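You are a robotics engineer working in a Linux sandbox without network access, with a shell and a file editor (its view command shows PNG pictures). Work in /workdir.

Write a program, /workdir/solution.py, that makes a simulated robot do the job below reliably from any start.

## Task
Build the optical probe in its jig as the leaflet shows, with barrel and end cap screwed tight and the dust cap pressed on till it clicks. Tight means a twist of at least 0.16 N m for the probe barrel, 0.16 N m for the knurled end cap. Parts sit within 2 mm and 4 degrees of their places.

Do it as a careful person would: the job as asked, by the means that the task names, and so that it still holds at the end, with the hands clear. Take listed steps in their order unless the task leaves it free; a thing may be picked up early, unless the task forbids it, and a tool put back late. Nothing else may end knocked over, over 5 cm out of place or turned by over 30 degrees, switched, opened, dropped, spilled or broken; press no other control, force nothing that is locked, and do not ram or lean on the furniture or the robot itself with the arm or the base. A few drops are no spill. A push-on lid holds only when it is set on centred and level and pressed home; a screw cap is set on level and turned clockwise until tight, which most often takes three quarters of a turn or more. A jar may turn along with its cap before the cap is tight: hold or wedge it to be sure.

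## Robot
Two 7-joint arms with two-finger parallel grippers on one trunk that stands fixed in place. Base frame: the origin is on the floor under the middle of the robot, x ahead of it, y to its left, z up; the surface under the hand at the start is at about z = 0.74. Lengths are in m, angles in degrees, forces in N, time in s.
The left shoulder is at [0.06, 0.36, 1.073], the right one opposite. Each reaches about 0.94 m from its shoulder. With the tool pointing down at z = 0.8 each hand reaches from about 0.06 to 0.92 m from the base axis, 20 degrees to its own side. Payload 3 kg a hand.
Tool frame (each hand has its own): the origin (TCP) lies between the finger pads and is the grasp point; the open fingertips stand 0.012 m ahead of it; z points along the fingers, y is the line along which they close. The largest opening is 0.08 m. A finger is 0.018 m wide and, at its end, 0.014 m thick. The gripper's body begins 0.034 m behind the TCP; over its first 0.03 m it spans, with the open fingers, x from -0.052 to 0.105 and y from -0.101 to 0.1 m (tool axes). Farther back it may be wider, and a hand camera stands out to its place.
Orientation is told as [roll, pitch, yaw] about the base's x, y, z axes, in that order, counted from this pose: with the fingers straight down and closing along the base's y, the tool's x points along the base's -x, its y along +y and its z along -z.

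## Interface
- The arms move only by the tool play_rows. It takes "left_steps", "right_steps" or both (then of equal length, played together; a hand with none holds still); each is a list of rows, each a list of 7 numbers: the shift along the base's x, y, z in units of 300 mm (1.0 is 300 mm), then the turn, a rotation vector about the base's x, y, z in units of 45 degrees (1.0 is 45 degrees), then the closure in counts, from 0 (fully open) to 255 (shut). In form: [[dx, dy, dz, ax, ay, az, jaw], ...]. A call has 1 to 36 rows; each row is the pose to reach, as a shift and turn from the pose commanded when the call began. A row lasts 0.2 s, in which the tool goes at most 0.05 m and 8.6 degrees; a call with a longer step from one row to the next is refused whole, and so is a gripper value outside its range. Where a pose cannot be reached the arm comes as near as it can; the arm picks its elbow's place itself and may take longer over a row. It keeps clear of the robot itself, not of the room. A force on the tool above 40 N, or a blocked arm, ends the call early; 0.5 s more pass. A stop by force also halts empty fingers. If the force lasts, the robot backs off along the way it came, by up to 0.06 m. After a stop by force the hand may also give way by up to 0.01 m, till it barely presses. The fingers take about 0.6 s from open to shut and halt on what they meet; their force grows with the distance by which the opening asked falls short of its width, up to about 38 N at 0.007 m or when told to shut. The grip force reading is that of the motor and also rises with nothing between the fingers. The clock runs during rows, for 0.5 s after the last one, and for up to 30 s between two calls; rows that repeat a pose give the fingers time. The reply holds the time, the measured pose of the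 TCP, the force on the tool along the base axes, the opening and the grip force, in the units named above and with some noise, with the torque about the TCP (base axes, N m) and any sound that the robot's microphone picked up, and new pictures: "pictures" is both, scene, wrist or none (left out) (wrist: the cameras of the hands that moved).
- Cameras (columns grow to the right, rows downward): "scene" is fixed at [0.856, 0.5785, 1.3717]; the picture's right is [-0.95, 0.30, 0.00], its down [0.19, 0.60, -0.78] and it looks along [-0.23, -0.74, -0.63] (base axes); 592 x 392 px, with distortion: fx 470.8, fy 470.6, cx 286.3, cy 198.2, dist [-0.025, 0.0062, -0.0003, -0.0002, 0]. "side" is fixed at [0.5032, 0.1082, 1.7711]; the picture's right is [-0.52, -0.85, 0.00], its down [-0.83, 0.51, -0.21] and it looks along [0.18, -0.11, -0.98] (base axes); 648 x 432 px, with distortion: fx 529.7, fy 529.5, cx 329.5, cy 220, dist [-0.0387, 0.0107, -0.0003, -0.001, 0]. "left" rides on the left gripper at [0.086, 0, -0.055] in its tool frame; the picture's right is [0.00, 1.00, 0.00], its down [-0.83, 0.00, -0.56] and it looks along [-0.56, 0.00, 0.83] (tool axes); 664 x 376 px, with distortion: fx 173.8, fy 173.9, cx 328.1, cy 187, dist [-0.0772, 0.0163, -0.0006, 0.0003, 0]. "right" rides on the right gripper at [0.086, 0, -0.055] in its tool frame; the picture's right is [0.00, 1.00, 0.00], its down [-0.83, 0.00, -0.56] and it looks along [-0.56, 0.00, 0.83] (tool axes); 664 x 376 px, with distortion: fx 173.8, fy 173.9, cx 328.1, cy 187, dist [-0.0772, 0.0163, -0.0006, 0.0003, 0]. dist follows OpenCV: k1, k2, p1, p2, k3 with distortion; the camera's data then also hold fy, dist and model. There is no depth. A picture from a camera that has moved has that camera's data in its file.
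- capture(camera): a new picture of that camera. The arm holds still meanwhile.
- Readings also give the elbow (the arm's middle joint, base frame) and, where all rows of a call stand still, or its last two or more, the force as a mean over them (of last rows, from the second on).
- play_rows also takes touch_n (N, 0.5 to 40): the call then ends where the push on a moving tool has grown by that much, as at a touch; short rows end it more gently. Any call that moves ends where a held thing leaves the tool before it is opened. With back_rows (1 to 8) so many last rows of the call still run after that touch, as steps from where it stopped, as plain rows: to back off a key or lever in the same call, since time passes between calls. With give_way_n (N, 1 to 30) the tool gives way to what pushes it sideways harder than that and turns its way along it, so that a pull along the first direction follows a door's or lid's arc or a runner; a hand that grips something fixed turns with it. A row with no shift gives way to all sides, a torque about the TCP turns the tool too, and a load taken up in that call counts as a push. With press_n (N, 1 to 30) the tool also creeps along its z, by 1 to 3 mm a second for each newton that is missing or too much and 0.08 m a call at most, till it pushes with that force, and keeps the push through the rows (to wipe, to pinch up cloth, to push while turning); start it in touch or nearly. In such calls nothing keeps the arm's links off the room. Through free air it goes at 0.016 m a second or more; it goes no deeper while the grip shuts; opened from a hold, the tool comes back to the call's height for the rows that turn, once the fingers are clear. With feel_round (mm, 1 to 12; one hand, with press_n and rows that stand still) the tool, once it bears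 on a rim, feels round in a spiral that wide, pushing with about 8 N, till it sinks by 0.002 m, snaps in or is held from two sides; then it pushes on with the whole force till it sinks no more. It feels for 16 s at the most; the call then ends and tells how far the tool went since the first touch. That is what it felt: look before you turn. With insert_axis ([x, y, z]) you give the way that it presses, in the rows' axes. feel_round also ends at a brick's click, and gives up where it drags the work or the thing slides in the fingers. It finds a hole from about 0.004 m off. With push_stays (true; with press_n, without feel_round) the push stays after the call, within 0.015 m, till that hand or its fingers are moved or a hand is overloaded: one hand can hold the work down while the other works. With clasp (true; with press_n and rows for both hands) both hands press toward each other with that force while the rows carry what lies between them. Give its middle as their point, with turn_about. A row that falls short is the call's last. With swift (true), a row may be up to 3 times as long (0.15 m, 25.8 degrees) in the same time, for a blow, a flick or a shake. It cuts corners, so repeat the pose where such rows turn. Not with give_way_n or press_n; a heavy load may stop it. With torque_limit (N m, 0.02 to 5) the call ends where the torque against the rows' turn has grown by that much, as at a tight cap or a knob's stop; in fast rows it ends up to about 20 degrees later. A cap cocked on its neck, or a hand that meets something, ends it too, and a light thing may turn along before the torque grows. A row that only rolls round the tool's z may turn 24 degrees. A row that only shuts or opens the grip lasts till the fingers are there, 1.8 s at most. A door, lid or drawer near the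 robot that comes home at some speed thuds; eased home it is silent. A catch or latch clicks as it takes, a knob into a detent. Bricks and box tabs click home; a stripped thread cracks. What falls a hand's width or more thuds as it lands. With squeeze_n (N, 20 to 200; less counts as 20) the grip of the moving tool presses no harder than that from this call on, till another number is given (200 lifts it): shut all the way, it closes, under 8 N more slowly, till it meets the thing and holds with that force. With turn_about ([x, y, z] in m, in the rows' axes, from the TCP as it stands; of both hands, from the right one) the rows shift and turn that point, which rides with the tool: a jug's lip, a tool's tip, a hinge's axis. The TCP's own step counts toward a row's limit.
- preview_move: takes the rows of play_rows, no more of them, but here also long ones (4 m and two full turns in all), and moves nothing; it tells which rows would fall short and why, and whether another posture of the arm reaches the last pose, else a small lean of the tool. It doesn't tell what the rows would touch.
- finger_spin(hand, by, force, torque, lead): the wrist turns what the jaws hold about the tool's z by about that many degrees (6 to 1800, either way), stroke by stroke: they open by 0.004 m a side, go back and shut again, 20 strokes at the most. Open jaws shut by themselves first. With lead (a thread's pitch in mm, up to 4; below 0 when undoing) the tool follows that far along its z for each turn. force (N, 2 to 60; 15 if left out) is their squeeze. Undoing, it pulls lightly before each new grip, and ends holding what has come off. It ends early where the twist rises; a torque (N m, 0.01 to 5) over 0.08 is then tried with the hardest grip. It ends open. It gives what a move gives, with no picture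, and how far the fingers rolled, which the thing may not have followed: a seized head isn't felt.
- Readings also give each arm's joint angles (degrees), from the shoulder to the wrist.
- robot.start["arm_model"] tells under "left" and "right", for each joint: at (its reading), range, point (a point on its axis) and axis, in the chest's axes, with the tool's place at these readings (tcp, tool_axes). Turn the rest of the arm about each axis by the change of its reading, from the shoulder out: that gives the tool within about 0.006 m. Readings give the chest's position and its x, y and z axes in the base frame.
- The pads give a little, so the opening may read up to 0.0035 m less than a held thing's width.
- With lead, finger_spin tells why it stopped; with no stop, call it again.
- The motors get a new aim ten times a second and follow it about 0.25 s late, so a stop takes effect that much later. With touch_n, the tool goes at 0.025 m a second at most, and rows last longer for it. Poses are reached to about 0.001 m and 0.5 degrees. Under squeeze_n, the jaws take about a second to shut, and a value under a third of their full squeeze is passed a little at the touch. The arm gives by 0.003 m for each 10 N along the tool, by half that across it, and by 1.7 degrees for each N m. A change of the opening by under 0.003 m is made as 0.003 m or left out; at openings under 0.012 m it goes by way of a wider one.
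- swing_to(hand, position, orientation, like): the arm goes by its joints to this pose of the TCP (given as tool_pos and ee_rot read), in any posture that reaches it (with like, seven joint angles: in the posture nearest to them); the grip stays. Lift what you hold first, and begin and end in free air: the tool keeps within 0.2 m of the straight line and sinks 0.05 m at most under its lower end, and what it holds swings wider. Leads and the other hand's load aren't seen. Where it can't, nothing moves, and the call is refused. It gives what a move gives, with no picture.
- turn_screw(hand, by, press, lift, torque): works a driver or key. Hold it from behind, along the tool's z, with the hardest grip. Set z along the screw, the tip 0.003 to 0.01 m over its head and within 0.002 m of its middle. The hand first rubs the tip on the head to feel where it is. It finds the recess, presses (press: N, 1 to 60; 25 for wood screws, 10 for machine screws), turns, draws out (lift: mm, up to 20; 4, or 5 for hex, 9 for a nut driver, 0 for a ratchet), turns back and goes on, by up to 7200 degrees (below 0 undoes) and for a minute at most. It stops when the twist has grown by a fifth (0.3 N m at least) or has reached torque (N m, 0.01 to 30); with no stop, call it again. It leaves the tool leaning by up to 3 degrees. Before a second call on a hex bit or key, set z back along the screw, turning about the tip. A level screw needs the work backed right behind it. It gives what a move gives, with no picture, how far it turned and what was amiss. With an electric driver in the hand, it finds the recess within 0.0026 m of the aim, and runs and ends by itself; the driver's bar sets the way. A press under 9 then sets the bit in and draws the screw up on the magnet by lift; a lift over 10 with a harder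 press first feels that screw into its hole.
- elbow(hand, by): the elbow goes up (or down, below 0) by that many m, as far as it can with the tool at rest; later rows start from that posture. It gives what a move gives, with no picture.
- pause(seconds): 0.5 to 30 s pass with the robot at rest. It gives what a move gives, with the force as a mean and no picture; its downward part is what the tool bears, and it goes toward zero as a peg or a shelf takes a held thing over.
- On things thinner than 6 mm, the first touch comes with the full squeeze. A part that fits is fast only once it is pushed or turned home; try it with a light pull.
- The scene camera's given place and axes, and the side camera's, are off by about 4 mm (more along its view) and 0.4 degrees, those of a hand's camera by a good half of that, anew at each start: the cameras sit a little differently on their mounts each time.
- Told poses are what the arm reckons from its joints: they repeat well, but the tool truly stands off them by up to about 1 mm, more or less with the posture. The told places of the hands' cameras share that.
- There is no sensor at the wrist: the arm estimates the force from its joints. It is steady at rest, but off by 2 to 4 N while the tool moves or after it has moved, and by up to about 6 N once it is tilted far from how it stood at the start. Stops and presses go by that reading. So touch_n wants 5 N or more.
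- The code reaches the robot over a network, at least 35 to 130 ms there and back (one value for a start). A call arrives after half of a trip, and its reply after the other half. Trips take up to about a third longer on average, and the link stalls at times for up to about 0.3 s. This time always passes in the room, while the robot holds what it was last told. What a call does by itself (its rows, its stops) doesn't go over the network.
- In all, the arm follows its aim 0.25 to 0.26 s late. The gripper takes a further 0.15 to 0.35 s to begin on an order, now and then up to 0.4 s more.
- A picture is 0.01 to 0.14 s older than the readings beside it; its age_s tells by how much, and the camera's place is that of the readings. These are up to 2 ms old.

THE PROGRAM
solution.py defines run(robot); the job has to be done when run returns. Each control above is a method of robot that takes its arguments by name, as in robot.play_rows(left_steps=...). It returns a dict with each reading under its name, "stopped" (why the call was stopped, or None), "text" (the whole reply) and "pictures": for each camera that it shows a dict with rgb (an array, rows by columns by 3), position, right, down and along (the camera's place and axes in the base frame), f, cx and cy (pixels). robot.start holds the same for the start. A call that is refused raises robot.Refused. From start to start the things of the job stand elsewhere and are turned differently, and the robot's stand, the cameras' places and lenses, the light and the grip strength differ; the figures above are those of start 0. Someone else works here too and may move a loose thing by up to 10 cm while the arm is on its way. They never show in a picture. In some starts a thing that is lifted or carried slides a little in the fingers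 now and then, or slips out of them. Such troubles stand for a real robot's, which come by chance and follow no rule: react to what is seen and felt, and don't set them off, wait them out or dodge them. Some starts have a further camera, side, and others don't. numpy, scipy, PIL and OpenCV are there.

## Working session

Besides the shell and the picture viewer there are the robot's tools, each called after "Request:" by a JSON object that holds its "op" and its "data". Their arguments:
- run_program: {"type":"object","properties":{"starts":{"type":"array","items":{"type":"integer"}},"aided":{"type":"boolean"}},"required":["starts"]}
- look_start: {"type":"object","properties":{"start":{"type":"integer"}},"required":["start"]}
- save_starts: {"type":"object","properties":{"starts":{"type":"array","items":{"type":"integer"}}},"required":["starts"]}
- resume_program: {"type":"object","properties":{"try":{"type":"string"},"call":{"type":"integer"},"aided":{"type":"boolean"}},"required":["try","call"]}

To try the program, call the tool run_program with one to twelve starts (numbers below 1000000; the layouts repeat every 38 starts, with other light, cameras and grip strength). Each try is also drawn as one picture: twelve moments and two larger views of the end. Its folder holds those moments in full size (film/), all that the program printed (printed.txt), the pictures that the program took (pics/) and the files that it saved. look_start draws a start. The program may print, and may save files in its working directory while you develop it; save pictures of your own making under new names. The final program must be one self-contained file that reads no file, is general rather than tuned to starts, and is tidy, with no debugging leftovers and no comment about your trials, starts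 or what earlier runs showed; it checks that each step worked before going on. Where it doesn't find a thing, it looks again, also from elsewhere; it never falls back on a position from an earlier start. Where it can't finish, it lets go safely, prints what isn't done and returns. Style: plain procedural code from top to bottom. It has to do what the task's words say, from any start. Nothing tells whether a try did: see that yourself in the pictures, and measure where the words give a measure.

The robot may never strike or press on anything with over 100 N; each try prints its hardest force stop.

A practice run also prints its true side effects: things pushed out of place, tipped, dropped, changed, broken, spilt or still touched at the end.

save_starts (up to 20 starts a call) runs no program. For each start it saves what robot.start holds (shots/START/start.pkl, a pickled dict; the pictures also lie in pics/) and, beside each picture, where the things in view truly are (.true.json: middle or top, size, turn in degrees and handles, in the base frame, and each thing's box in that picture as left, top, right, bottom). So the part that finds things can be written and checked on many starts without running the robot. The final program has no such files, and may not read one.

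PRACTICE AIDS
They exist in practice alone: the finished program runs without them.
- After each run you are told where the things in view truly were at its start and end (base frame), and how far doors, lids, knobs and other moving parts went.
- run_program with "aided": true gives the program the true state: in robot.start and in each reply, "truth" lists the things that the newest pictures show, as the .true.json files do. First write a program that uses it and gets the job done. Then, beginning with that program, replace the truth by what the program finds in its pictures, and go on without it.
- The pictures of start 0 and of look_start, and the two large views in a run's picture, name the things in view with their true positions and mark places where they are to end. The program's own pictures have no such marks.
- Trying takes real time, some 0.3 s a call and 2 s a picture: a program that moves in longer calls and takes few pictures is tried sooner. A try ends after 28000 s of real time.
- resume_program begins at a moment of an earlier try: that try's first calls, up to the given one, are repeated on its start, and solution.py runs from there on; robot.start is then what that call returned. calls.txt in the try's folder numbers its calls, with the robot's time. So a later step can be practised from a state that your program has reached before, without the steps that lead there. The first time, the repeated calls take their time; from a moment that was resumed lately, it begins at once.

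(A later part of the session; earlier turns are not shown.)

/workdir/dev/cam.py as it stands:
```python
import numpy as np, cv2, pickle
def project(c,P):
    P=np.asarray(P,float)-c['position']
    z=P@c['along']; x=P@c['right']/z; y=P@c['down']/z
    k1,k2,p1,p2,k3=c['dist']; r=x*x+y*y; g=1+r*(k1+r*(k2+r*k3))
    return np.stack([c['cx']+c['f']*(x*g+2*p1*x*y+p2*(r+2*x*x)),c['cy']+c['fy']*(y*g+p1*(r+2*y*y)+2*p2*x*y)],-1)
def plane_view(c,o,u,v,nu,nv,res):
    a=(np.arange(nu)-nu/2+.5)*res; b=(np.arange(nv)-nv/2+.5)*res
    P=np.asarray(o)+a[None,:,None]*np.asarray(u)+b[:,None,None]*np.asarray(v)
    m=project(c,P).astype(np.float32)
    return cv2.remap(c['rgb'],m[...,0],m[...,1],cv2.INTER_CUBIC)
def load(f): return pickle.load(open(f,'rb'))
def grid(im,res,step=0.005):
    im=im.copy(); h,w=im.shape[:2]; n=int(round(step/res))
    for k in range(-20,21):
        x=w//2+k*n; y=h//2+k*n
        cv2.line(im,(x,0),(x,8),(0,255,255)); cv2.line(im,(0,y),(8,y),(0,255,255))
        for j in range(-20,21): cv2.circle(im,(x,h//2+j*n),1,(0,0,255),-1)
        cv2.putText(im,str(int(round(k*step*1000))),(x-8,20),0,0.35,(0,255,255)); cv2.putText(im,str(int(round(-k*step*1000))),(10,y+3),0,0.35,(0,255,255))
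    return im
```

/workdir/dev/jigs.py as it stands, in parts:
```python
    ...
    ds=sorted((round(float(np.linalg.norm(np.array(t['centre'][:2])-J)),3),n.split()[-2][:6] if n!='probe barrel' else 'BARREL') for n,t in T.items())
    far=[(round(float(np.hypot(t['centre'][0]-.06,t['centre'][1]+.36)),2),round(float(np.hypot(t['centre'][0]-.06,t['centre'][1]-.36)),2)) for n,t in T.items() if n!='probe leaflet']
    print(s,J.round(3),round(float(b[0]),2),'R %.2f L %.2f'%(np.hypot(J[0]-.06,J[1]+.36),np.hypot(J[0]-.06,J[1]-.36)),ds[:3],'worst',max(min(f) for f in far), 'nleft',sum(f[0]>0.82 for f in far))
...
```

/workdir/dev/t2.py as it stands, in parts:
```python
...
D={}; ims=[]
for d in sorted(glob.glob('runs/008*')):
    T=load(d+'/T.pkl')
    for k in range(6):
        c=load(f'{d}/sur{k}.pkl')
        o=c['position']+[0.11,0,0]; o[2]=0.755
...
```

View /workdir/view/b.png

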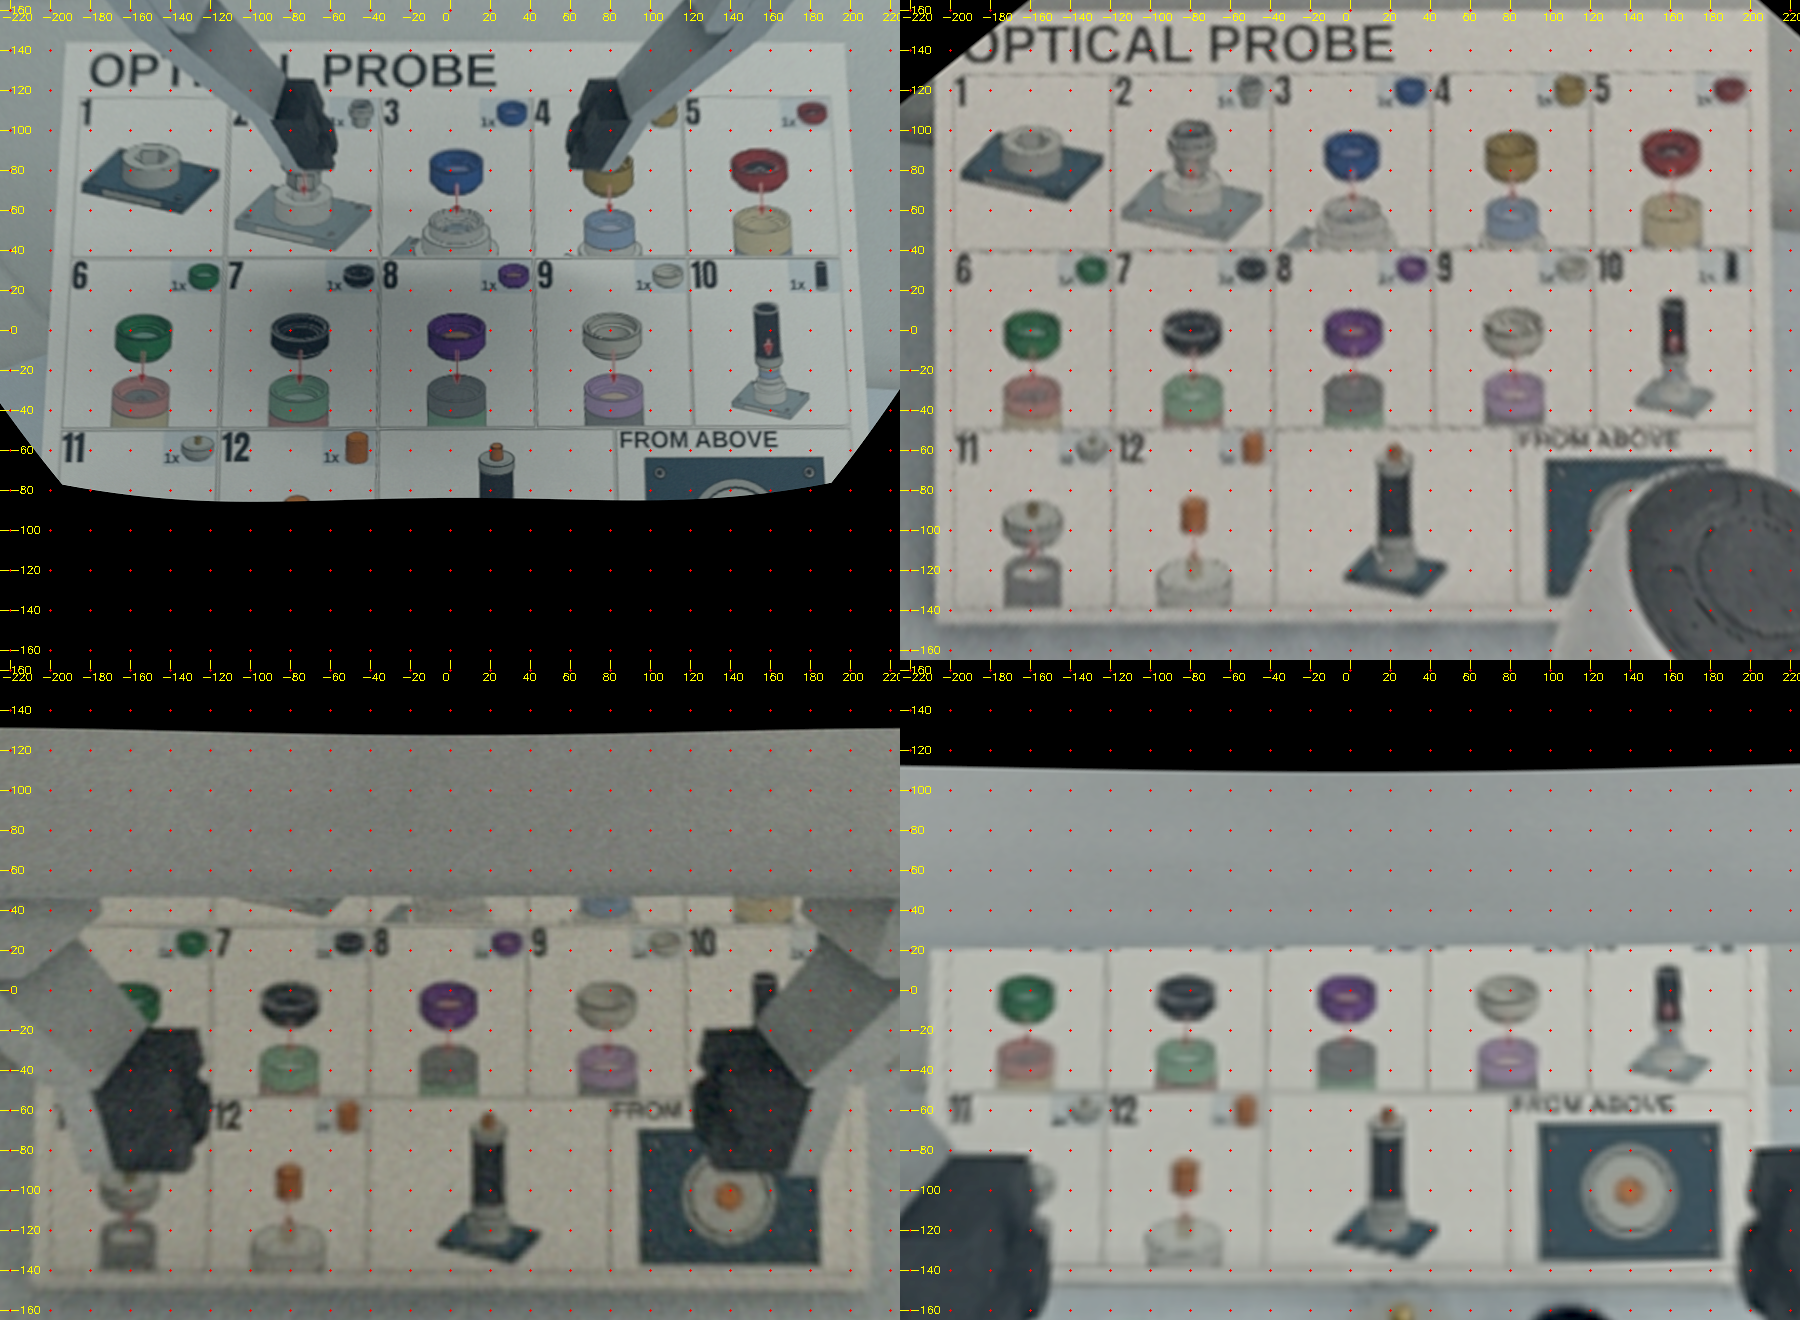

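```bash
cd /workdir; mkdir -p src; cat > src/a_head.py <<'E'
"""Builds the optical probe in its jig, in the order of the leaflet.

The hand cameras find the things by matching outlines of their known shapes. The right hand
assembles; whatever it cannot take straight from above is first brought to a free spot.
A pose of a part is (foot, axis): the middle of its lower end and the unit vector to its top.
"""
import itertools
import warnings

import cv2
import numpy as np
from scipy.optimize import least_squares
from scipy.spatial.transform import Rotation

MM = 0.001
UP = np.array([0.0, 0.0, 1.0])
TABLE = 0.74
BOSS_TOP = TABLE + 36 * MM
SOCKET = 32.2 * MM
LEAN = np.radians(30)

NOSE, BARREL, END_CAP, DUST_CAP = "probe nose", "probe barrel", "knurled end cap", "dust cap"
RINGS = {"blue lens cell": (22, "blue"), "spacer tube": (26, "brass"), "red aperture stop": (18, "red"),
         "green lens cell": (21, "green"), "black baffle ring": (18, "black"),
         "purple filter cell": (19, "purple"), "pressure ring": (18, "grey")}
ORDER = [NOSE, *RINGS, BARREL, END_CAP, DUST_CAP]

# Each part as tubes (inner radius, outer radius, from, to, paint) and the circles
# (radius, height) that show as edges, in mm.
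TUBES = {
    NOSE: [(0, 17, 0, 24, "grey"), (12, 25, 24, 39, "grey"), (0, 12, 39, 42, "glass"), (16.3, 20, 39, 49, "grey")],
    BARREL: [(20.7, 24, 0, 119, "black"), (24, 26, 2, 21, "grey")],
    END_CAP: [(0, 20, 0, 8, "grey"), (0, 25.4, 8, 22, "grey"), (0, 4.7, 22, 34, "brass")],
    DUST_CAP: [(0, 9, 0, 20, "orange")],
}
RIMS = {
    NOSE: [(20, 49), (16.3, 49), (12, 42.5), (25, 39), (25, 24), (20, 39), (17, 0)],
    BARREL: [(24, 119), (20.7, 119), (26, 21), (26, 2), (24, 0), (20.7, 0)],
    END_CAP: [(25.4, 22), (25.4, 8), (4.7, 34), (4.7, 22), (20, 0)],
    DUST_CAP: [(9, 20), (9, 0)],
}
for ring, (tall, tone) in RINGS.items():
    TUBES[ring] = [(12, 15.85, 0, 6, tone), (12, 20, 6, tall - 6, tone), (16.3, 20, tall - 6, tall, tone)]
    RIMS[ring] = [(20, tall), (16.3, tall), (12, tall - 6), (20, 6), (15.85, 0), (12, 0)]
HEIGHT = {name: max(tube[3] for tube in tubes) * MM for name, tubes in TUBES.items()}
RADIUS = {name: max(tube[1] for tube in tubes) * MM for name, tubes in TUBES.items()}

# Paints as hue (degrees) and least strength in the log-colour plane (red/green, blue/green).
HUES = {"blue": (137, 0.5), "brass": (-69, 0.25), "red": (3, 0.55), "green": (-157, 0.5),
        "purple": (52, 0.45), "orange": (-50, 0.4)}

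state = {}


class Trouble(Exception):
    """A step did not work, but may be tried again."""


class Stuck(Exception):
    """The job cannot be finished."""


def unit(v):
    return v / np.linalg.norm(v, axis=-1, keepdims=True)


def heading(angle):
    angle = np.radians(angle)
    return np.stack([np.cos(angle), np.sin(angle), 0 * angle], -1)


def bearing(v):
    return float(np.degrees(np.arctan2(v[1], v[0])))


def apart(a, b):
    return float(np.hypot(a[0] - b[0], a[1] - b[1]))


def at_height(p, z):
    return np.array([p[0], p[1], z])


def middle(name, pose):
    return pose[0] + pose[1] * HEIGHT[name] / 2


def upright(pose):
    return pose[1][2] > 0.99

E
cat > src/b_pictures.py <<'E'

# ---------------------------------------------------------------- pictures

def mounted(view, error):
    """The view with its camera shifted and turned on the mount by `error`."""
    place, axes = view["told"]
    return {**view, "place": place + axes @ error[:3], "axes": axes @ Rotation.from_rotvec(error[3:]).as_matrix()}


def project(view, points):
    q = (points - view["place"]) @ view["axes"]
    depth = np.maximum(q[..., 2], 0.01)
    x, y = np.clip(q[..., 0] / depth, -4, 4), np.clip(q[..., 1] / depth, -4, 4)
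    k1, k2, p1, p2, k3 = view["dist"]
    r = x * x + y * y
    g = 1 + r * (k1 + r * (k2 + r * k3))
    return view["centre"] + view["focal"] * np.stack(
        [x * g + 2 * p1 * x * y + p2 * (r + 2 * x * x), y * g + p1 * (r + 2 * y * y) + 2 * p2 * x * y], -1)


def read(image, pixels, kind=cv2.INTER_LINEAR):
    """The image's values at a 2-D array of pixel places; zero outside of it."""
    pixels = pixels.astype(np.float32)
    return cv2.remap(image, pixels[..., 0], pixels[..., 1], kind)


def make_view(picture, error):
    """A hand camera's picture with its geometry, its edges and its colours against the table's."""
    u, _, vt = np.linalg.svd(np.column_stack([picture["right"], picture["down"], picture["along"]]))
    rgb = picture["rgb"].astype(np.float32)
    view = mounted({"told": (np.array(picture["position"], float), u @ vt), "rgb": rgb,
                    "focal": np.array([picture["f"], picture["fy"]]), "dist": np.array(picture["dist"], float),
                    "centre": np.array([picture["cx"], picture["cy"]])}, error)
    rows, columns = np.indices(rgb.shape[:2])
    view["inside"] = ((rows > 2) & (rows < 312) & (columns > 2) & (columns < rgb.shape[1] - 3)).astype(np.float32)
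    view["open"] = view["inside"] * (rows < 228)

    soft = cv2.GaussianBlur(rgb, (0, 0), 1.0)
    table = project(view, table_grid(view["place"], 0.25, 0.01))
    bare = read(soft, table)[read(view["open"], table) > 0.99]
    logs = np.log((soft + 10) / (np.median(bare, 0) + 10))
    red, blue, light = logs[..., 0] - logs[..., 1], logs[..., 2] - logs[..., 1], logs.mean(2)
    hue, strength = np.degrees(np.arctan2(blue, red)), np.hypot(red, blue)
    paint = {name: np.exp(-(((hue - h + 180) % 360 - 180) / 16) ** 2) * np.clip((strength - least) / 0.15, 0, 1)
             for name, (h, least) in HUES.items()}
    paint["black"] = np.clip((-light - 0.6) / 0.35, 0, 1) * np.clip((0.65 - strength) / 0.2, 0, 1)
    paint["grey"] = np.clip((light + 0.9) / 0.3, 0, 1) * np.clip((0.25 - strength) / 0.1, 0, 1)
    paint["glass"] = np.clip((blue - red - 0.15) / 0.25, 0, 1) * (red < 0)
    view["paint"] = {name: image.astype(np.float32) for name, image in paint.items()}
    view["light"] = light

    # Edge strength with the doubled angle of its direction, so that light-dark equals dark-light.
    gx, gy = (cv2.Sobel(soft, cv2.CV_32F, dx, 1 - dx) / 8 for dx in (1, 0))
    xx, yy, xy = (gx * gx).sum(2), (gy * gy).sum(2), (gx * gy).sum(2)
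    view["grain"] = float(np.median((xx + yy)[view["open"] > 0]))
    view["edges"] = np.dstack([xx - yy, 2 * xy]) / (xx + yy + 6 * view["grain"] + 8)[..., None]
    return view


def table_grid(centre, half, step, z=TABLE):
    ticks = np.arange(-half, half + step / 2, step)
    x, y = np.meshgrid(centre[0] + ticks, centre[1] + ticks, indexing="ij")
    return np.stack([x, y, np.full_like(x, z)], -1)


def nearest_edges(view, pixels, normals, reach):
    """For each pixel, how far along its normal the best edge lies, and that edge's weight."""
    ticks = np.arange(-reach - 2.5, reach + 2.6, 0.25)
    along = normals @ [[0, 1], [-1, 0]]
    lines = sum(read(view["rgb"], (pixels + side * along)[:, None] + ticks[:, None] * normals[:, None],
                     cv2.INTER_CUBIC) for side in (-1, 0, 1)) / 3
    lines = cv2.GaussianBlur(lines, (17, 1), 2.4)
    slope = np.linalg.norm(np.gradient(lines, 0.25, axis=1), axis=2)
    peak = (slope >= np.roll(slope, 1, 1)) & (slope >= np.roll(slope, -1, 1)) & (np.abs(ticks) <= reach)
    best = np.clip((peak * slope * (1 - 0.5 * (ticks / reach) ** 2)).argmax(1), 1, len(ticks) - 2)
    line = np.arange(len(pixels))
    before, top, after = slope[line, best - 1], slope[line, best], slope[line, best + 1]
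    shift = ticks[best] + 0.125 * np.clip((before - after) / np.minimum(before - 2 * top + after, -1e-6), -1, 1)
    return shift, peak[line, best] * top ** 2 / (top ** 2 + 12 * view["grain"] + 20)


def in_picture(view, points, tangents):
    """Pixels of outline points and the outline's normals there."""
    pixels = project(view, points)
    return pixels, unit(project(view, points + 1e-4 * tangents) - pixels + 1e-12) @ [[0, 1], [-1, 0]]


def hidden(name, pose, points, eye):
    """Which points the part covers, seen from `eye`."""
    steps = np.r_[np.arange(1, 20, 1.5), np.arange(20, 130, 5)] * MM
    rays = (points[:, None] + steps[:, None] * unit(eye - points)[:, None] - pose[0]) / MM
    z = rays @ pose[1]
    r = np.sqrt(np.maximum((rays ** 2).sum(2) - z * z, 0))
    return np.any([(r > inner + 0.1 if inner else True) & (r < outer - 0.1) & (z > low + 0.1) & (z < high - 0.1)
                   for inner, outer, low, high, _ in TUBES[name]], axis=(0, 2))


def spokes(axis, count):
    first = unit(np.cross(axis, [1.0, 0, 0] if abs(axis[2]) > 0.7 else UP))
    angles = (np.arange(count) + 0.5)[:, None] * 2 * np.pi / count
    return np.cos(angles) * first + np.sin(angles) * np.cross(axis, first)


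def outline(name, pose, eye, rims=None, spacing=2.5):
    """Points and tangents of the part's visible edges: its rims and the sides of its tubes."""
    foot, axis = pose
    points, tangents = [], []
    for radius, height in rims or RIMS[name]:
        out = spokes(axis, int(2 * np.pi * radius / spacing))
        points.append(foot + (height * axis + radius * out) * MM)
        tangents.append(np.cross(axis, out))
    toward = eye - foot - axis * ((eye - foot) @ axis)
    for _, outer, low, high, _ in [] if rims else TUBES[name]:
        cosine = outer * MM / max(np.linalg.norm(toward), 1e-6)
        for side in (-1, 1) if cosine < 0.8 else ():
            out = cosine * unit(toward) + side * np.sqrt(1 - cosine ** 2) * np.cross(axis, unit(toward))
            heights = np.arange(low + spacing / 2, high, spacing / np.sqrt(1 - (unit(eye - foot) @ axis) ** 2))
            points.append(foot + (heights[:, None] * axis + outer * out) * MM)
            tangents.append(np.tile(axis, (len(heights), 1)))
    points, tangents = np.vstack(points), np.vstack(tangents)
    seen = ~hidden(name, pose, points, eye)
    return points[seen], tangents[seen]


def skin(name, pose, eye):
    """Visible points on the part's faces, by paint."""
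    foot, axis = pose
    out = spokes(axis, 12)
    faces = {}
    for inner, outer, low, high, paint in TUBES[name]:
        circles = [((inner + outer) / 2, high + 0.2), ((inner + outer) / 2, low - 0.2)]
        circles += [(outer, z) for z in np.linspace(low, high, 3 + int((high - low) / 15))[1:-1]]
        faces.setdefault(paint, []).extend(foot + (z * axis + r * out) * MM for r, z in circles)
    faces = {paint: np.vstack(points) for paint, points in faces.items()}
    return {paint: points[~hidden(name, pose, points, eye)] for paint, points in faces.items()}


def match(view, name, pose, shifts, mask="open"):
    """How well the part, moved by each of the shifts, agrees with the picture (0 to 1)."""
    points, tangents = outline(name, pose, view["place"], spacing=4)
    _, normals = in_picture(view, points, tangents)
    doubled = np.stack([normals[:, 0] ** 2 - normals[:, 1] ** 2, 2 * normals[:, 0] * normals[:, 1]], 1)
    pixels = project(view, points + shifts[:, None])
    shown = read(view[mask], pixels)
    edges = (shown * (read(view["edges"], pixels) * doubled).sum(2)).sum(1) / np.maximum(shown.sum(1), 0.85 * len(points))
    paints = [read(view["paint"][paint], project(view, face + shifts[:, None])).mean(1)
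              for paint, face in skin(name, pose, view["place"]).items() if len(face) > 3]
    return (np.maximum(edges, 0) + 0.15) / 1.15 * np.minimum(np.min(paints, 0) / 0.8, 1)


def moved(name, pose, change):
    """The pose shifted by change[:3] and turned about its middle by change[3:]."""
    axis = Rotation.from_rotvec(change[3:]).apply(pose[1])
    return middle(name, pose) + change[:3] - axis * HEIGHT[name] / 2, axis


def fit(views, name, pose, freedoms, rims=None, reaches=(3, 2, 1.5), mask="open"):
    """Fits the outline to the edges; `freedoms` are rows of six by which the pose may change.

    Returns the pose and the share of the outline that lies on an edge.
    """
    freedoms = np.array(freedoms, float)
    for reach in reaches:
        centre = middle(name, pose)
        found = []
        for view in views:
            points, tangents = outline(name, pose, view["place"], rims, spacing=1.5)
            pixels, normals = in_picture(view, points, tangents)
            shift, weight = nearest_edges(view, pixels, normals, reach)
            weight *= read(view[mask], pixels[None])[0] > 0.99
            motions = [free[:3] + np.cross(free[3:], points - centre) for free in freedoms]
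            slopes = np.stack([((project(view, points + 1e-5 * m) - pixels) * normals).sum(1) / 1e-5
                               for m in motions], 1)
            found.append((slopes, shift, weight))
        slopes, shift, weight = (np.concatenate(part) for part in zip(*found))
        step = np.zeros(len(freedoms))
        for scale in (reach, reach / 2, reach / 3, reach / 4):
            trust = weight / (1 + ((shift - slopes @ step) / scale) ** 2) ** 2
            normal = slopes.T @ (slopes * trust[:, None])
            step = np.linalg.solve(normal + np.diag(1e-3 * np.diag(normal) + 1), slopes.T @ (trust * shift))
        pose = moved(name, pose, step @ freedoms)
    return pose, float(np.mean(weight * (np.abs(shift - slopes @ step) < 0.6)))

E
cat > src/c_finding.py <<'E'

# ---------------------------------------------------------------- finding things

FLAT = np.eye(6)[[0, 1]]
FLAT_AND_YAW = np.eye(6)[[0, 1, 5]]
SHIFTS = np.eye(6)[:3]


def resting(name, place, azimuth=None, flipped=False):
    """The pose of a part on the table: on its foot, on its head, or lying toward an azimuth."""
    if azimuth is None:
        axis, rise = -UP if flipped else UP, HEIGHT[name] / 2
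    else:
        droop, rise = {BARREL: (1.1, 0.025), NOSE: (-19, 0.0235), END_CAP: (0, 0.0254)}.get(name, (0, RADIUS[name]))
        axis = heading(azimuth) * np.cos(np.radians(droop)) - UP * np.sin(np.radians(droop))
    return at_height(place, TABLE + rise) - axis * HEIGHT[name] / 2, axis


def best_shift(view, name, pose, half, step, mask="open"):
    shifts = table_grid((0, 0), half, step, 0).reshape(-1, 3)
    scores = match(view, name, pose, shifts, mask)
    return float(scores.max()), (pose[0] + shifts[scores.argmax()], pose[1])


def search(view, name, place, lying, flipped=False):
    """The best pose on the table near `place`, with its score."""
    pixel = np.linalg.norm(view["place"] - at_height(place, TABLE)) / view["focal"][0]
    if not lying:
        _, pose = best_shift(view, name, resting(name, place, flipped=flipped), 0.021, 1.4 * pixel)
        return best_shift(view, name, fit([view], name, pose, FLAT)[0], 0, 1)
    half = 0.3 * HEIGHT[name] + 0.006
    _, pose = max((best_shift(view, name, resting(name, place, azimuth), half, half / 7)
                   for azimuth in range(0, 360, 15)), key=lambda found: found[0])
    _, pose = max((best_shift(view, name, resting(name, middle(name, pose), bearing(pose[1]) + turn), 0.006, pixel)
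                   for turn in range(-12, 13, 3)), key=lambda found: found[0])
    return best_shift(view, name, fit([view], name, pose, FLAT_AND_YAW)[0], 0, 1)


def leaflet_points(leaflet, across, up):
    """Points on the leaflet's face, from the middle of its lower edge to the right and up."""
    x, y, yaw = (np.asarray(value)[..., None] for value in leaflet)
    back, cos, sin = np.asarray(up) * np.sin(LEAN), np.cos(np.radians(yaw)), np.sin(np.radians(yaw))
    x, y = x + back * cos + across * sin, y + back * sin - across * cos
    return np.stack([x, y, np.broadcast_to(TABLE + np.asarray(up) * np.cos(LEAN), x.shape)], -1)


def find_leaflet(views):
    """Place and yaw of the leaflet's lower edge, from the dark and coloured pictures on it."""
    marks = [("dark", [(u, v) for u in (100, 108, 173, 181) for v in (18, 33, 62, 77)] + [(19, 50), (19, 62), (19, 74)]),
             ("grey", [(u, v) for u in (88, 194) for v in (18, 48, 77)] + [(u, 6) for u in (100, 140, 180)]
              + [(u, v) for u in (-5, 45) for v in (55, 75)] + [(124, 48), (156, 48)]),
             ("orange", [(140, 48), (-82, 50), (-82, 57), (-52, 86)]),
             ("green", [(-171, 146), (-150, 146), (-160, 140)]), ("purple", [(-11, 146), (10, 146), (0, 140)])]
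    best, score = np.array([0.88, -0.1, 0.0]), 0
    for spans, steps in [((0.2, 0.3, 15), (0.008, 0.008, 3)), ((0.012, 0.012, 3), (0.002, 0.002, 0.5))]:
        grid = np.meshgrid(*[b + np.arange(-s, s + d / 2, d) for b, s, d in zip(best, spans, steps)], indexing="ij")
        tries = [g.reshape(len(g), -1) for g in grid]
        total = 0
        for paint, spots in marks:
            points = leaflet_points(tries, *(np.array(spots).T * MM))
            likeness = shown = 0
            for view in views:
                image = np.clip(-view["light"] / 0.3, 0, 1) if paint == "dark" else view["paint"][paint]
                image = image * np.clip(view["light"] / 0.3 + 1, 0, 1) if paint == "grey" else image
                pixels = project(view, points.reshape(len(points), -1, 3))
                visible = read(view["inside"], pixels)
                likeness, shown = likeness + read(image.astype(np.float32), pixels) * visible, shown + visible
            total = total + (likeness / np.maximum(shown, 1)).reshape(points.shape[:3]).mean(2) / len(marks)
        best, score = np.array([t.ravel()[total.argmax()] for t in tries]), total.max()
    return best, score


def hexagon(centre, yaw, count=10):
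    """Points on the sides of the jig's socket and the sides' outward normals."""
    out = heading(np.repeat(yaw + 60.0 * np.arange(6), count))
    return centre + SOCKET * (out / 2 + np.tile(np.linspace(-0.2, 0.2, count), 6)[:, None] * np.cross(UP, out)), out


def find_jig(views):
    """The rough middle of the jig: a dark socket in a light boss on a blue-grey plate."""
    found = []
    for view in views:
        places = table_grid(view["place"], 0.22, 0.003, BOSS_TOP)

        def around(image, radius, drop=0.0):
            return np.array([read(image, project(view, places + radius * out - drop * UP)) for out in spokes(UP, 12)])

        light = view["light"].astype(np.float32)
        contrast = np.sort(around(light, 0.025), 0)[2] - around(light, 0.01).max(0)
        plate = around(view["paint"]["glass"], 0.042, 0.024).mean(0)
        score = np.maximum(contrast, 0) * plate * around(view["open"], 0.03).min(0)
        found.append((score.max(), places.reshape(-1, 3)[score.argmax()]))
    return max(found, key=lambda f: f[0])[::-1]


def fit_socket(views, centre, mount=False):
    """The socket's middle and yaw, the misfit, and with `mount` the camera's error on the hand."""
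    def contrast(view, shift, yaw):
        points, out = hexagon(centre, yaw, 3)
        inner, outer = (read(view["light"].astype(np.float32), project(view, points + shift[:, None] + d * out))
                        for d in (-0.0015, 0.0015))
        return np.minimum(outer - inner, 0.5).mean(1)

    shifts = table_grid((0, 0), 0.012, 0.001, 0).reshape(-1, 3)
    scores = np.array([[contrast(view, shifts, yaw) for view in views] for yaw in range(0, 60, 4)])
    yaw = 4.0 * scores.max(2).sum(1).argmax()
    sights = []
    for view, score in zip(views, scores[int(yaw / 4)]):
        points, out = hexagon(centre + shifts[score.argmax()], yaw)
        pixels, normals = in_picture(view, points, np.cross(UP, out))
        reach = 0.0015 * view["focal"][0] / np.linalg.norm(view["place"] - centre) + 1
        sights.append((pixels + nearest_edges(view, pixels, normals, reach)[0][:, None] * normals, normals))

    def misfit(x):
        points, out = hexagon(at_height(x, BOSS_TOP), x[2])
        gaps = [((project(mounted(view, x[3:]) if mount else view, points) - pixels) * normals).sum(1)
                for view, (pixels, normals) in zip(views, sights)]
        return np.concatenate(gaps + [x[3:6] / 0.01, x[6:] / 0.02])

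    result = least_squares(misfit, np.r_[centre[:2], yaw, np.zeros(6)], loss="soft_l1", f_scale=0.3,
                           x_scale=np.r_[MM, MM, 1, np.full(6, MM)])
    return at_height(result.x, BOSS_TOP), result.x[2], float(np.median(np.abs(result.fun))), result.x[3:]


def blank(mask, view, points, margin):
    """Blanks the convex outline of the points in the mask."""
    hull = cv2.convexHull(np.clip(project(view, points), -2000, 2000).astype(np.int32))
    cv2.fillConvexPoly(mask, hull, 0)
    cv2.polylines(mask, [hull], True, 0, margin)


def hull_of(name, pose):
    return np.vstack([pose[0] + (z * pose[1] + outer * spokes(pose[1], 12)) * MM
                      for _, outer, low, high, _ in TUBES[name] for z in (low, high)])


def in_sight(view, place):
    """Whether the view shows this place of the table whole and steeply enough."""
    corners = at_height(place, TABLE + 0.02) + 0.03 * spokes(UP, 6)
    return (apart(view["place"], place) < 1.05 * (view["place"][2] - TABLE)
            and read(view["open"], project(view, corners)[None]).min() > 0.99)


def find_parts(view, names, fallen=()):
    """Scores and poses of the loose parts that the view shows; those in `fallen` may lie any way."""
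    mask = view["open"].copy()
    face = leaflet_points(state["leaflet"], np.repeat(np.linspace(-0.213, 0.213, 12), 4), np.tile([0, 0.1, 0.2, 0.31], 12))
    for strip in range(11):
        blank(mask, view, face[4 * strip:4 * strip + 8], 5)
    plate = at_height(state["jig"], TABLE + 0.012) + np.array([(x, y, 0) for x in (-0.045, 0.045) for y in (-0.06, 0.06)])
    blank(mask, view, plate, 3)
    blank(mask, view, np.vstack([at_height(state["jig"], z) + 0.032 * spokes(UP, 12) for z in (TABLE + 0.012, BOSS_TOP)]), 3)
    for name, pose in state["built"].items():
        blank(mask, view, hull_of(name, pose), 5)

    step = 0.002
    places = table_grid(view["place"], 1.1 * (view["place"][2] - TABLE), step, TABLE + 0.018)
    pixels = project(view, places)
    busy = np.clip(np.linalg.norm(view["edges"], axis=2) / 0.3 - 1, 0, 1)
    found = {}
    for name in sorted(names, key=lambda n: [END_CAP, NOSE, "pressure ring", n].index(n) % 3 + (n in (END_CAP, NOSE, "pressure ring")) - (n == BARREL)):
        paint = TUBES[name][0][4]
        image = (busy if paint == "grey" else view["paint"][paint]) * mask
        density = cv2.GaussianBlur(read(image.astype(np.float32), pixels), (0, 0), 0.6 * RADIUS[name] / step)
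        peaks = np.argwhere((density >= cv2.dilate(density, np.ones((15, 15)))) & (density > (0.06 if paint == "grey" else 0.15)))
        tries = []
        for place in sorted((places[i, j] for i, j in peaks), key=lambda p: -density[tuple(np.round((p - places[0, 0])[:2] / step).astype(int))])[:6]:
            tries.append(search(view, name, place, name == BARREL))
            if name in fallen:
                tries += [search(view, name, place, name != BARREL), search(view, name, place, False, True)]
        tries = [(score, pose) for score, pose in tries if in_sight(view, middle(name, pose))
                 and read(mask, project(view, hull_of(name, pose))[None]).mean() > 0.4]
        score, pose = max(tries, key=lambda t: t[0], default=(0, None))
        if score > 0.4:
            found[name] = score, pose
            blank(mask, view, hull_of(name, pose), 5)
    return found

E
cat > dev/build.sh <<'E'
#!/bin/bash
cd /workdir; cat src/[a-y]_*.py > dev/core.py
E
chmod +x dev/build.sh; dev/build.sh
cat > dev/t4.py <<'E'
import sys,glob,time; sys.path.insert(0,'dev')
from core import *
from cam import load
np.set_printoptions(suppress=True,precision=3,linewidth=150)
for d in sorted(glob.glob('runs/008*')):
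    T=load(d+'/T.pkl'); t0=time.time()
    V=[make_view(load(f'{d}/sur{k}.pkl'),np.zeros(6)) for k in range(6)]
    state['leaflet'],ls=find_leaflet(V); t1=time.time()
    state['jig'],js=find_jig(V); state['built']={}; t2=time.time()
    L=T.get('probe leaflet')
    print(d,state['leaflet'],round(float(ls),2),L and (np.array(L['centre'])-0.0965*heading(L['yaw']+90.),L['yaw']+90),state['jig'],round(float(js),2))
    res={}
    for v in V:
        for n,(s,p) in find_parts(v,ORDER).items():
            res.setdefault(n,[]).append('%.2f/%.0f'%(s,1000*apart(middle(n,p),T[n]['centre']))+('' if n!=BARREL else '/%.0f'%((bearing(p[1])-T[n]['yaw']+180)%360-180)))
    print('   ','; '.join(n.replace('probe ','').split()[0]+' '+' '.join(res.get(n,['MISSING'])) for n in ORDER),'| time %.1f %.1f %.1f'%(t1-t0,t2-t1,time.time()-t2))
E
python3 dev/t4.py
```

```text
runs/008_start12 [ 0.918 -0.19   2.5  ] 0.52 (array([ 0.917, -0.188,  0.873]), 2.0) [ 0.712 -0.153  0.776] 0.69
    nose 0.45/171 0.68/3 0.47/0; blue 0.47/1 0.59/0; spacer 0.86/2 0.69/2 0.79/0; red 0.79/1 0.56/2 0.77/0; green 0.58/2 0.60/1; black 0.68/2; purple 0.58/2 0.78/3 0.76/1; pressure 0.45/292 0.71/1; barrel 0.85/1/-0; knurled MISSING; dust 0.69/0 0.56/0 | time 3.7 0.5 8.1
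runs/008_start14 [ 0.958 -0.046 -2.   ] 0.5 (array([ 0.955, -0.044,  0.873]), -1.0) [ 0.764 -0.105  0.776] 0.73
    nose 0.47/3; blue 0.52/3 0.57/4; spacer 0.61/7 0.67/3; red 0.56/3 0.58/4; green 0.60/6 0.57/4; black 0.62/4; purple 0.84/5 0.78/6; pressure 0.42/343 0.59/6 0.73/3; barrel 0.55/3/-1; knurled 0.93/5; dust 0.61/3 0.53/3 0.67/4 | time 2.8 0.5 7.8
runs/008_start29 [ 0.876 -0.102 -1.   ] 0.58 (array([ 0.876, -0.1  ,  0.873]), 0.0) [ 0.659 -0.15   0.776] 0.81
    nose 0.49/1; blue 0.42/2; spacer 0.78/1 0.66/4; red 0.64/3 0.66/2; green 0.70/1; black 0.59/2 0.80/1; purple 0.70/0 0.57/3; pressure 0.58/4 0.45/308 0.68/4; barrel 0.64/2/6; knurled 0.51/1; dust 0.58/3 | time 1.9 0.5 6.9
runs/008_start33 [ 0.952 -0.178  6.   ] 0.49 (array([ 0.952, -0.174,  0.873]), 6.0) [ 0.758 -0.157  0.776] 0.79
    nose 0.55/5 0.60/2; blue 0.55/3 0.57/3; spacer 0.76/2; red 0.72/6 0.75/2; green 0.75/5 0.56/3 0.78/5; black 0.88/3; purple 0.62/4; pressure 0.46/269 0.65/5 0.77/2; barrel 0.65/4/1 0.87/3/-1; knurled 0.80/5 0.67/3; dust 0.66/3 | time 1.9 0.5 7.9
runs/008_start4 [ 0.828 -0.044 -0.5  ] 0.58 (array([ 0.825, -0.04 ,  0.873]), -1.0) [ 0.611 -0.103  0.776] 0.71
    nose 0.62/5 0.47/308 0.47/280 0.46/313; blue 0.51/2 0.49/6; spacer 0.73/3 0.63/5; red 0.81/2; green 0.52/2 0.76/4 0.67/6; black 0.64/1 0.54/4 0.73/3; purple 0.60/2; pressure 0.51/364 0.73/3 0.66/361; barrel 0.64/3/-0; knurled 0.52/6; dust 0.41/4 0.48/5 | time 2.0 0.6 8.9
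runs/008_start7 [ 0.784 -0.074 -1.   ] 0.53 (array([ 0.786, -0.075,  0.873]), -1.0) [ 0.608 -0.098  0.776] 0.8
    nose 0.62/6 0.48/414 0.56/2; blue 0.55/1; spacer 0.67/3; red 0.62/0; green 0.52/2 0.66/1; black 0.82/1 0.76/2; purple 0.56/4 0.61/1; pressure 0.50/200 0.41/346 0.78/0 0.81/1; barrel 0.46/2/0; knurled 0.72/1; dust 0.60/1 0.66/2 | time 2.3 0.5 7.9
```

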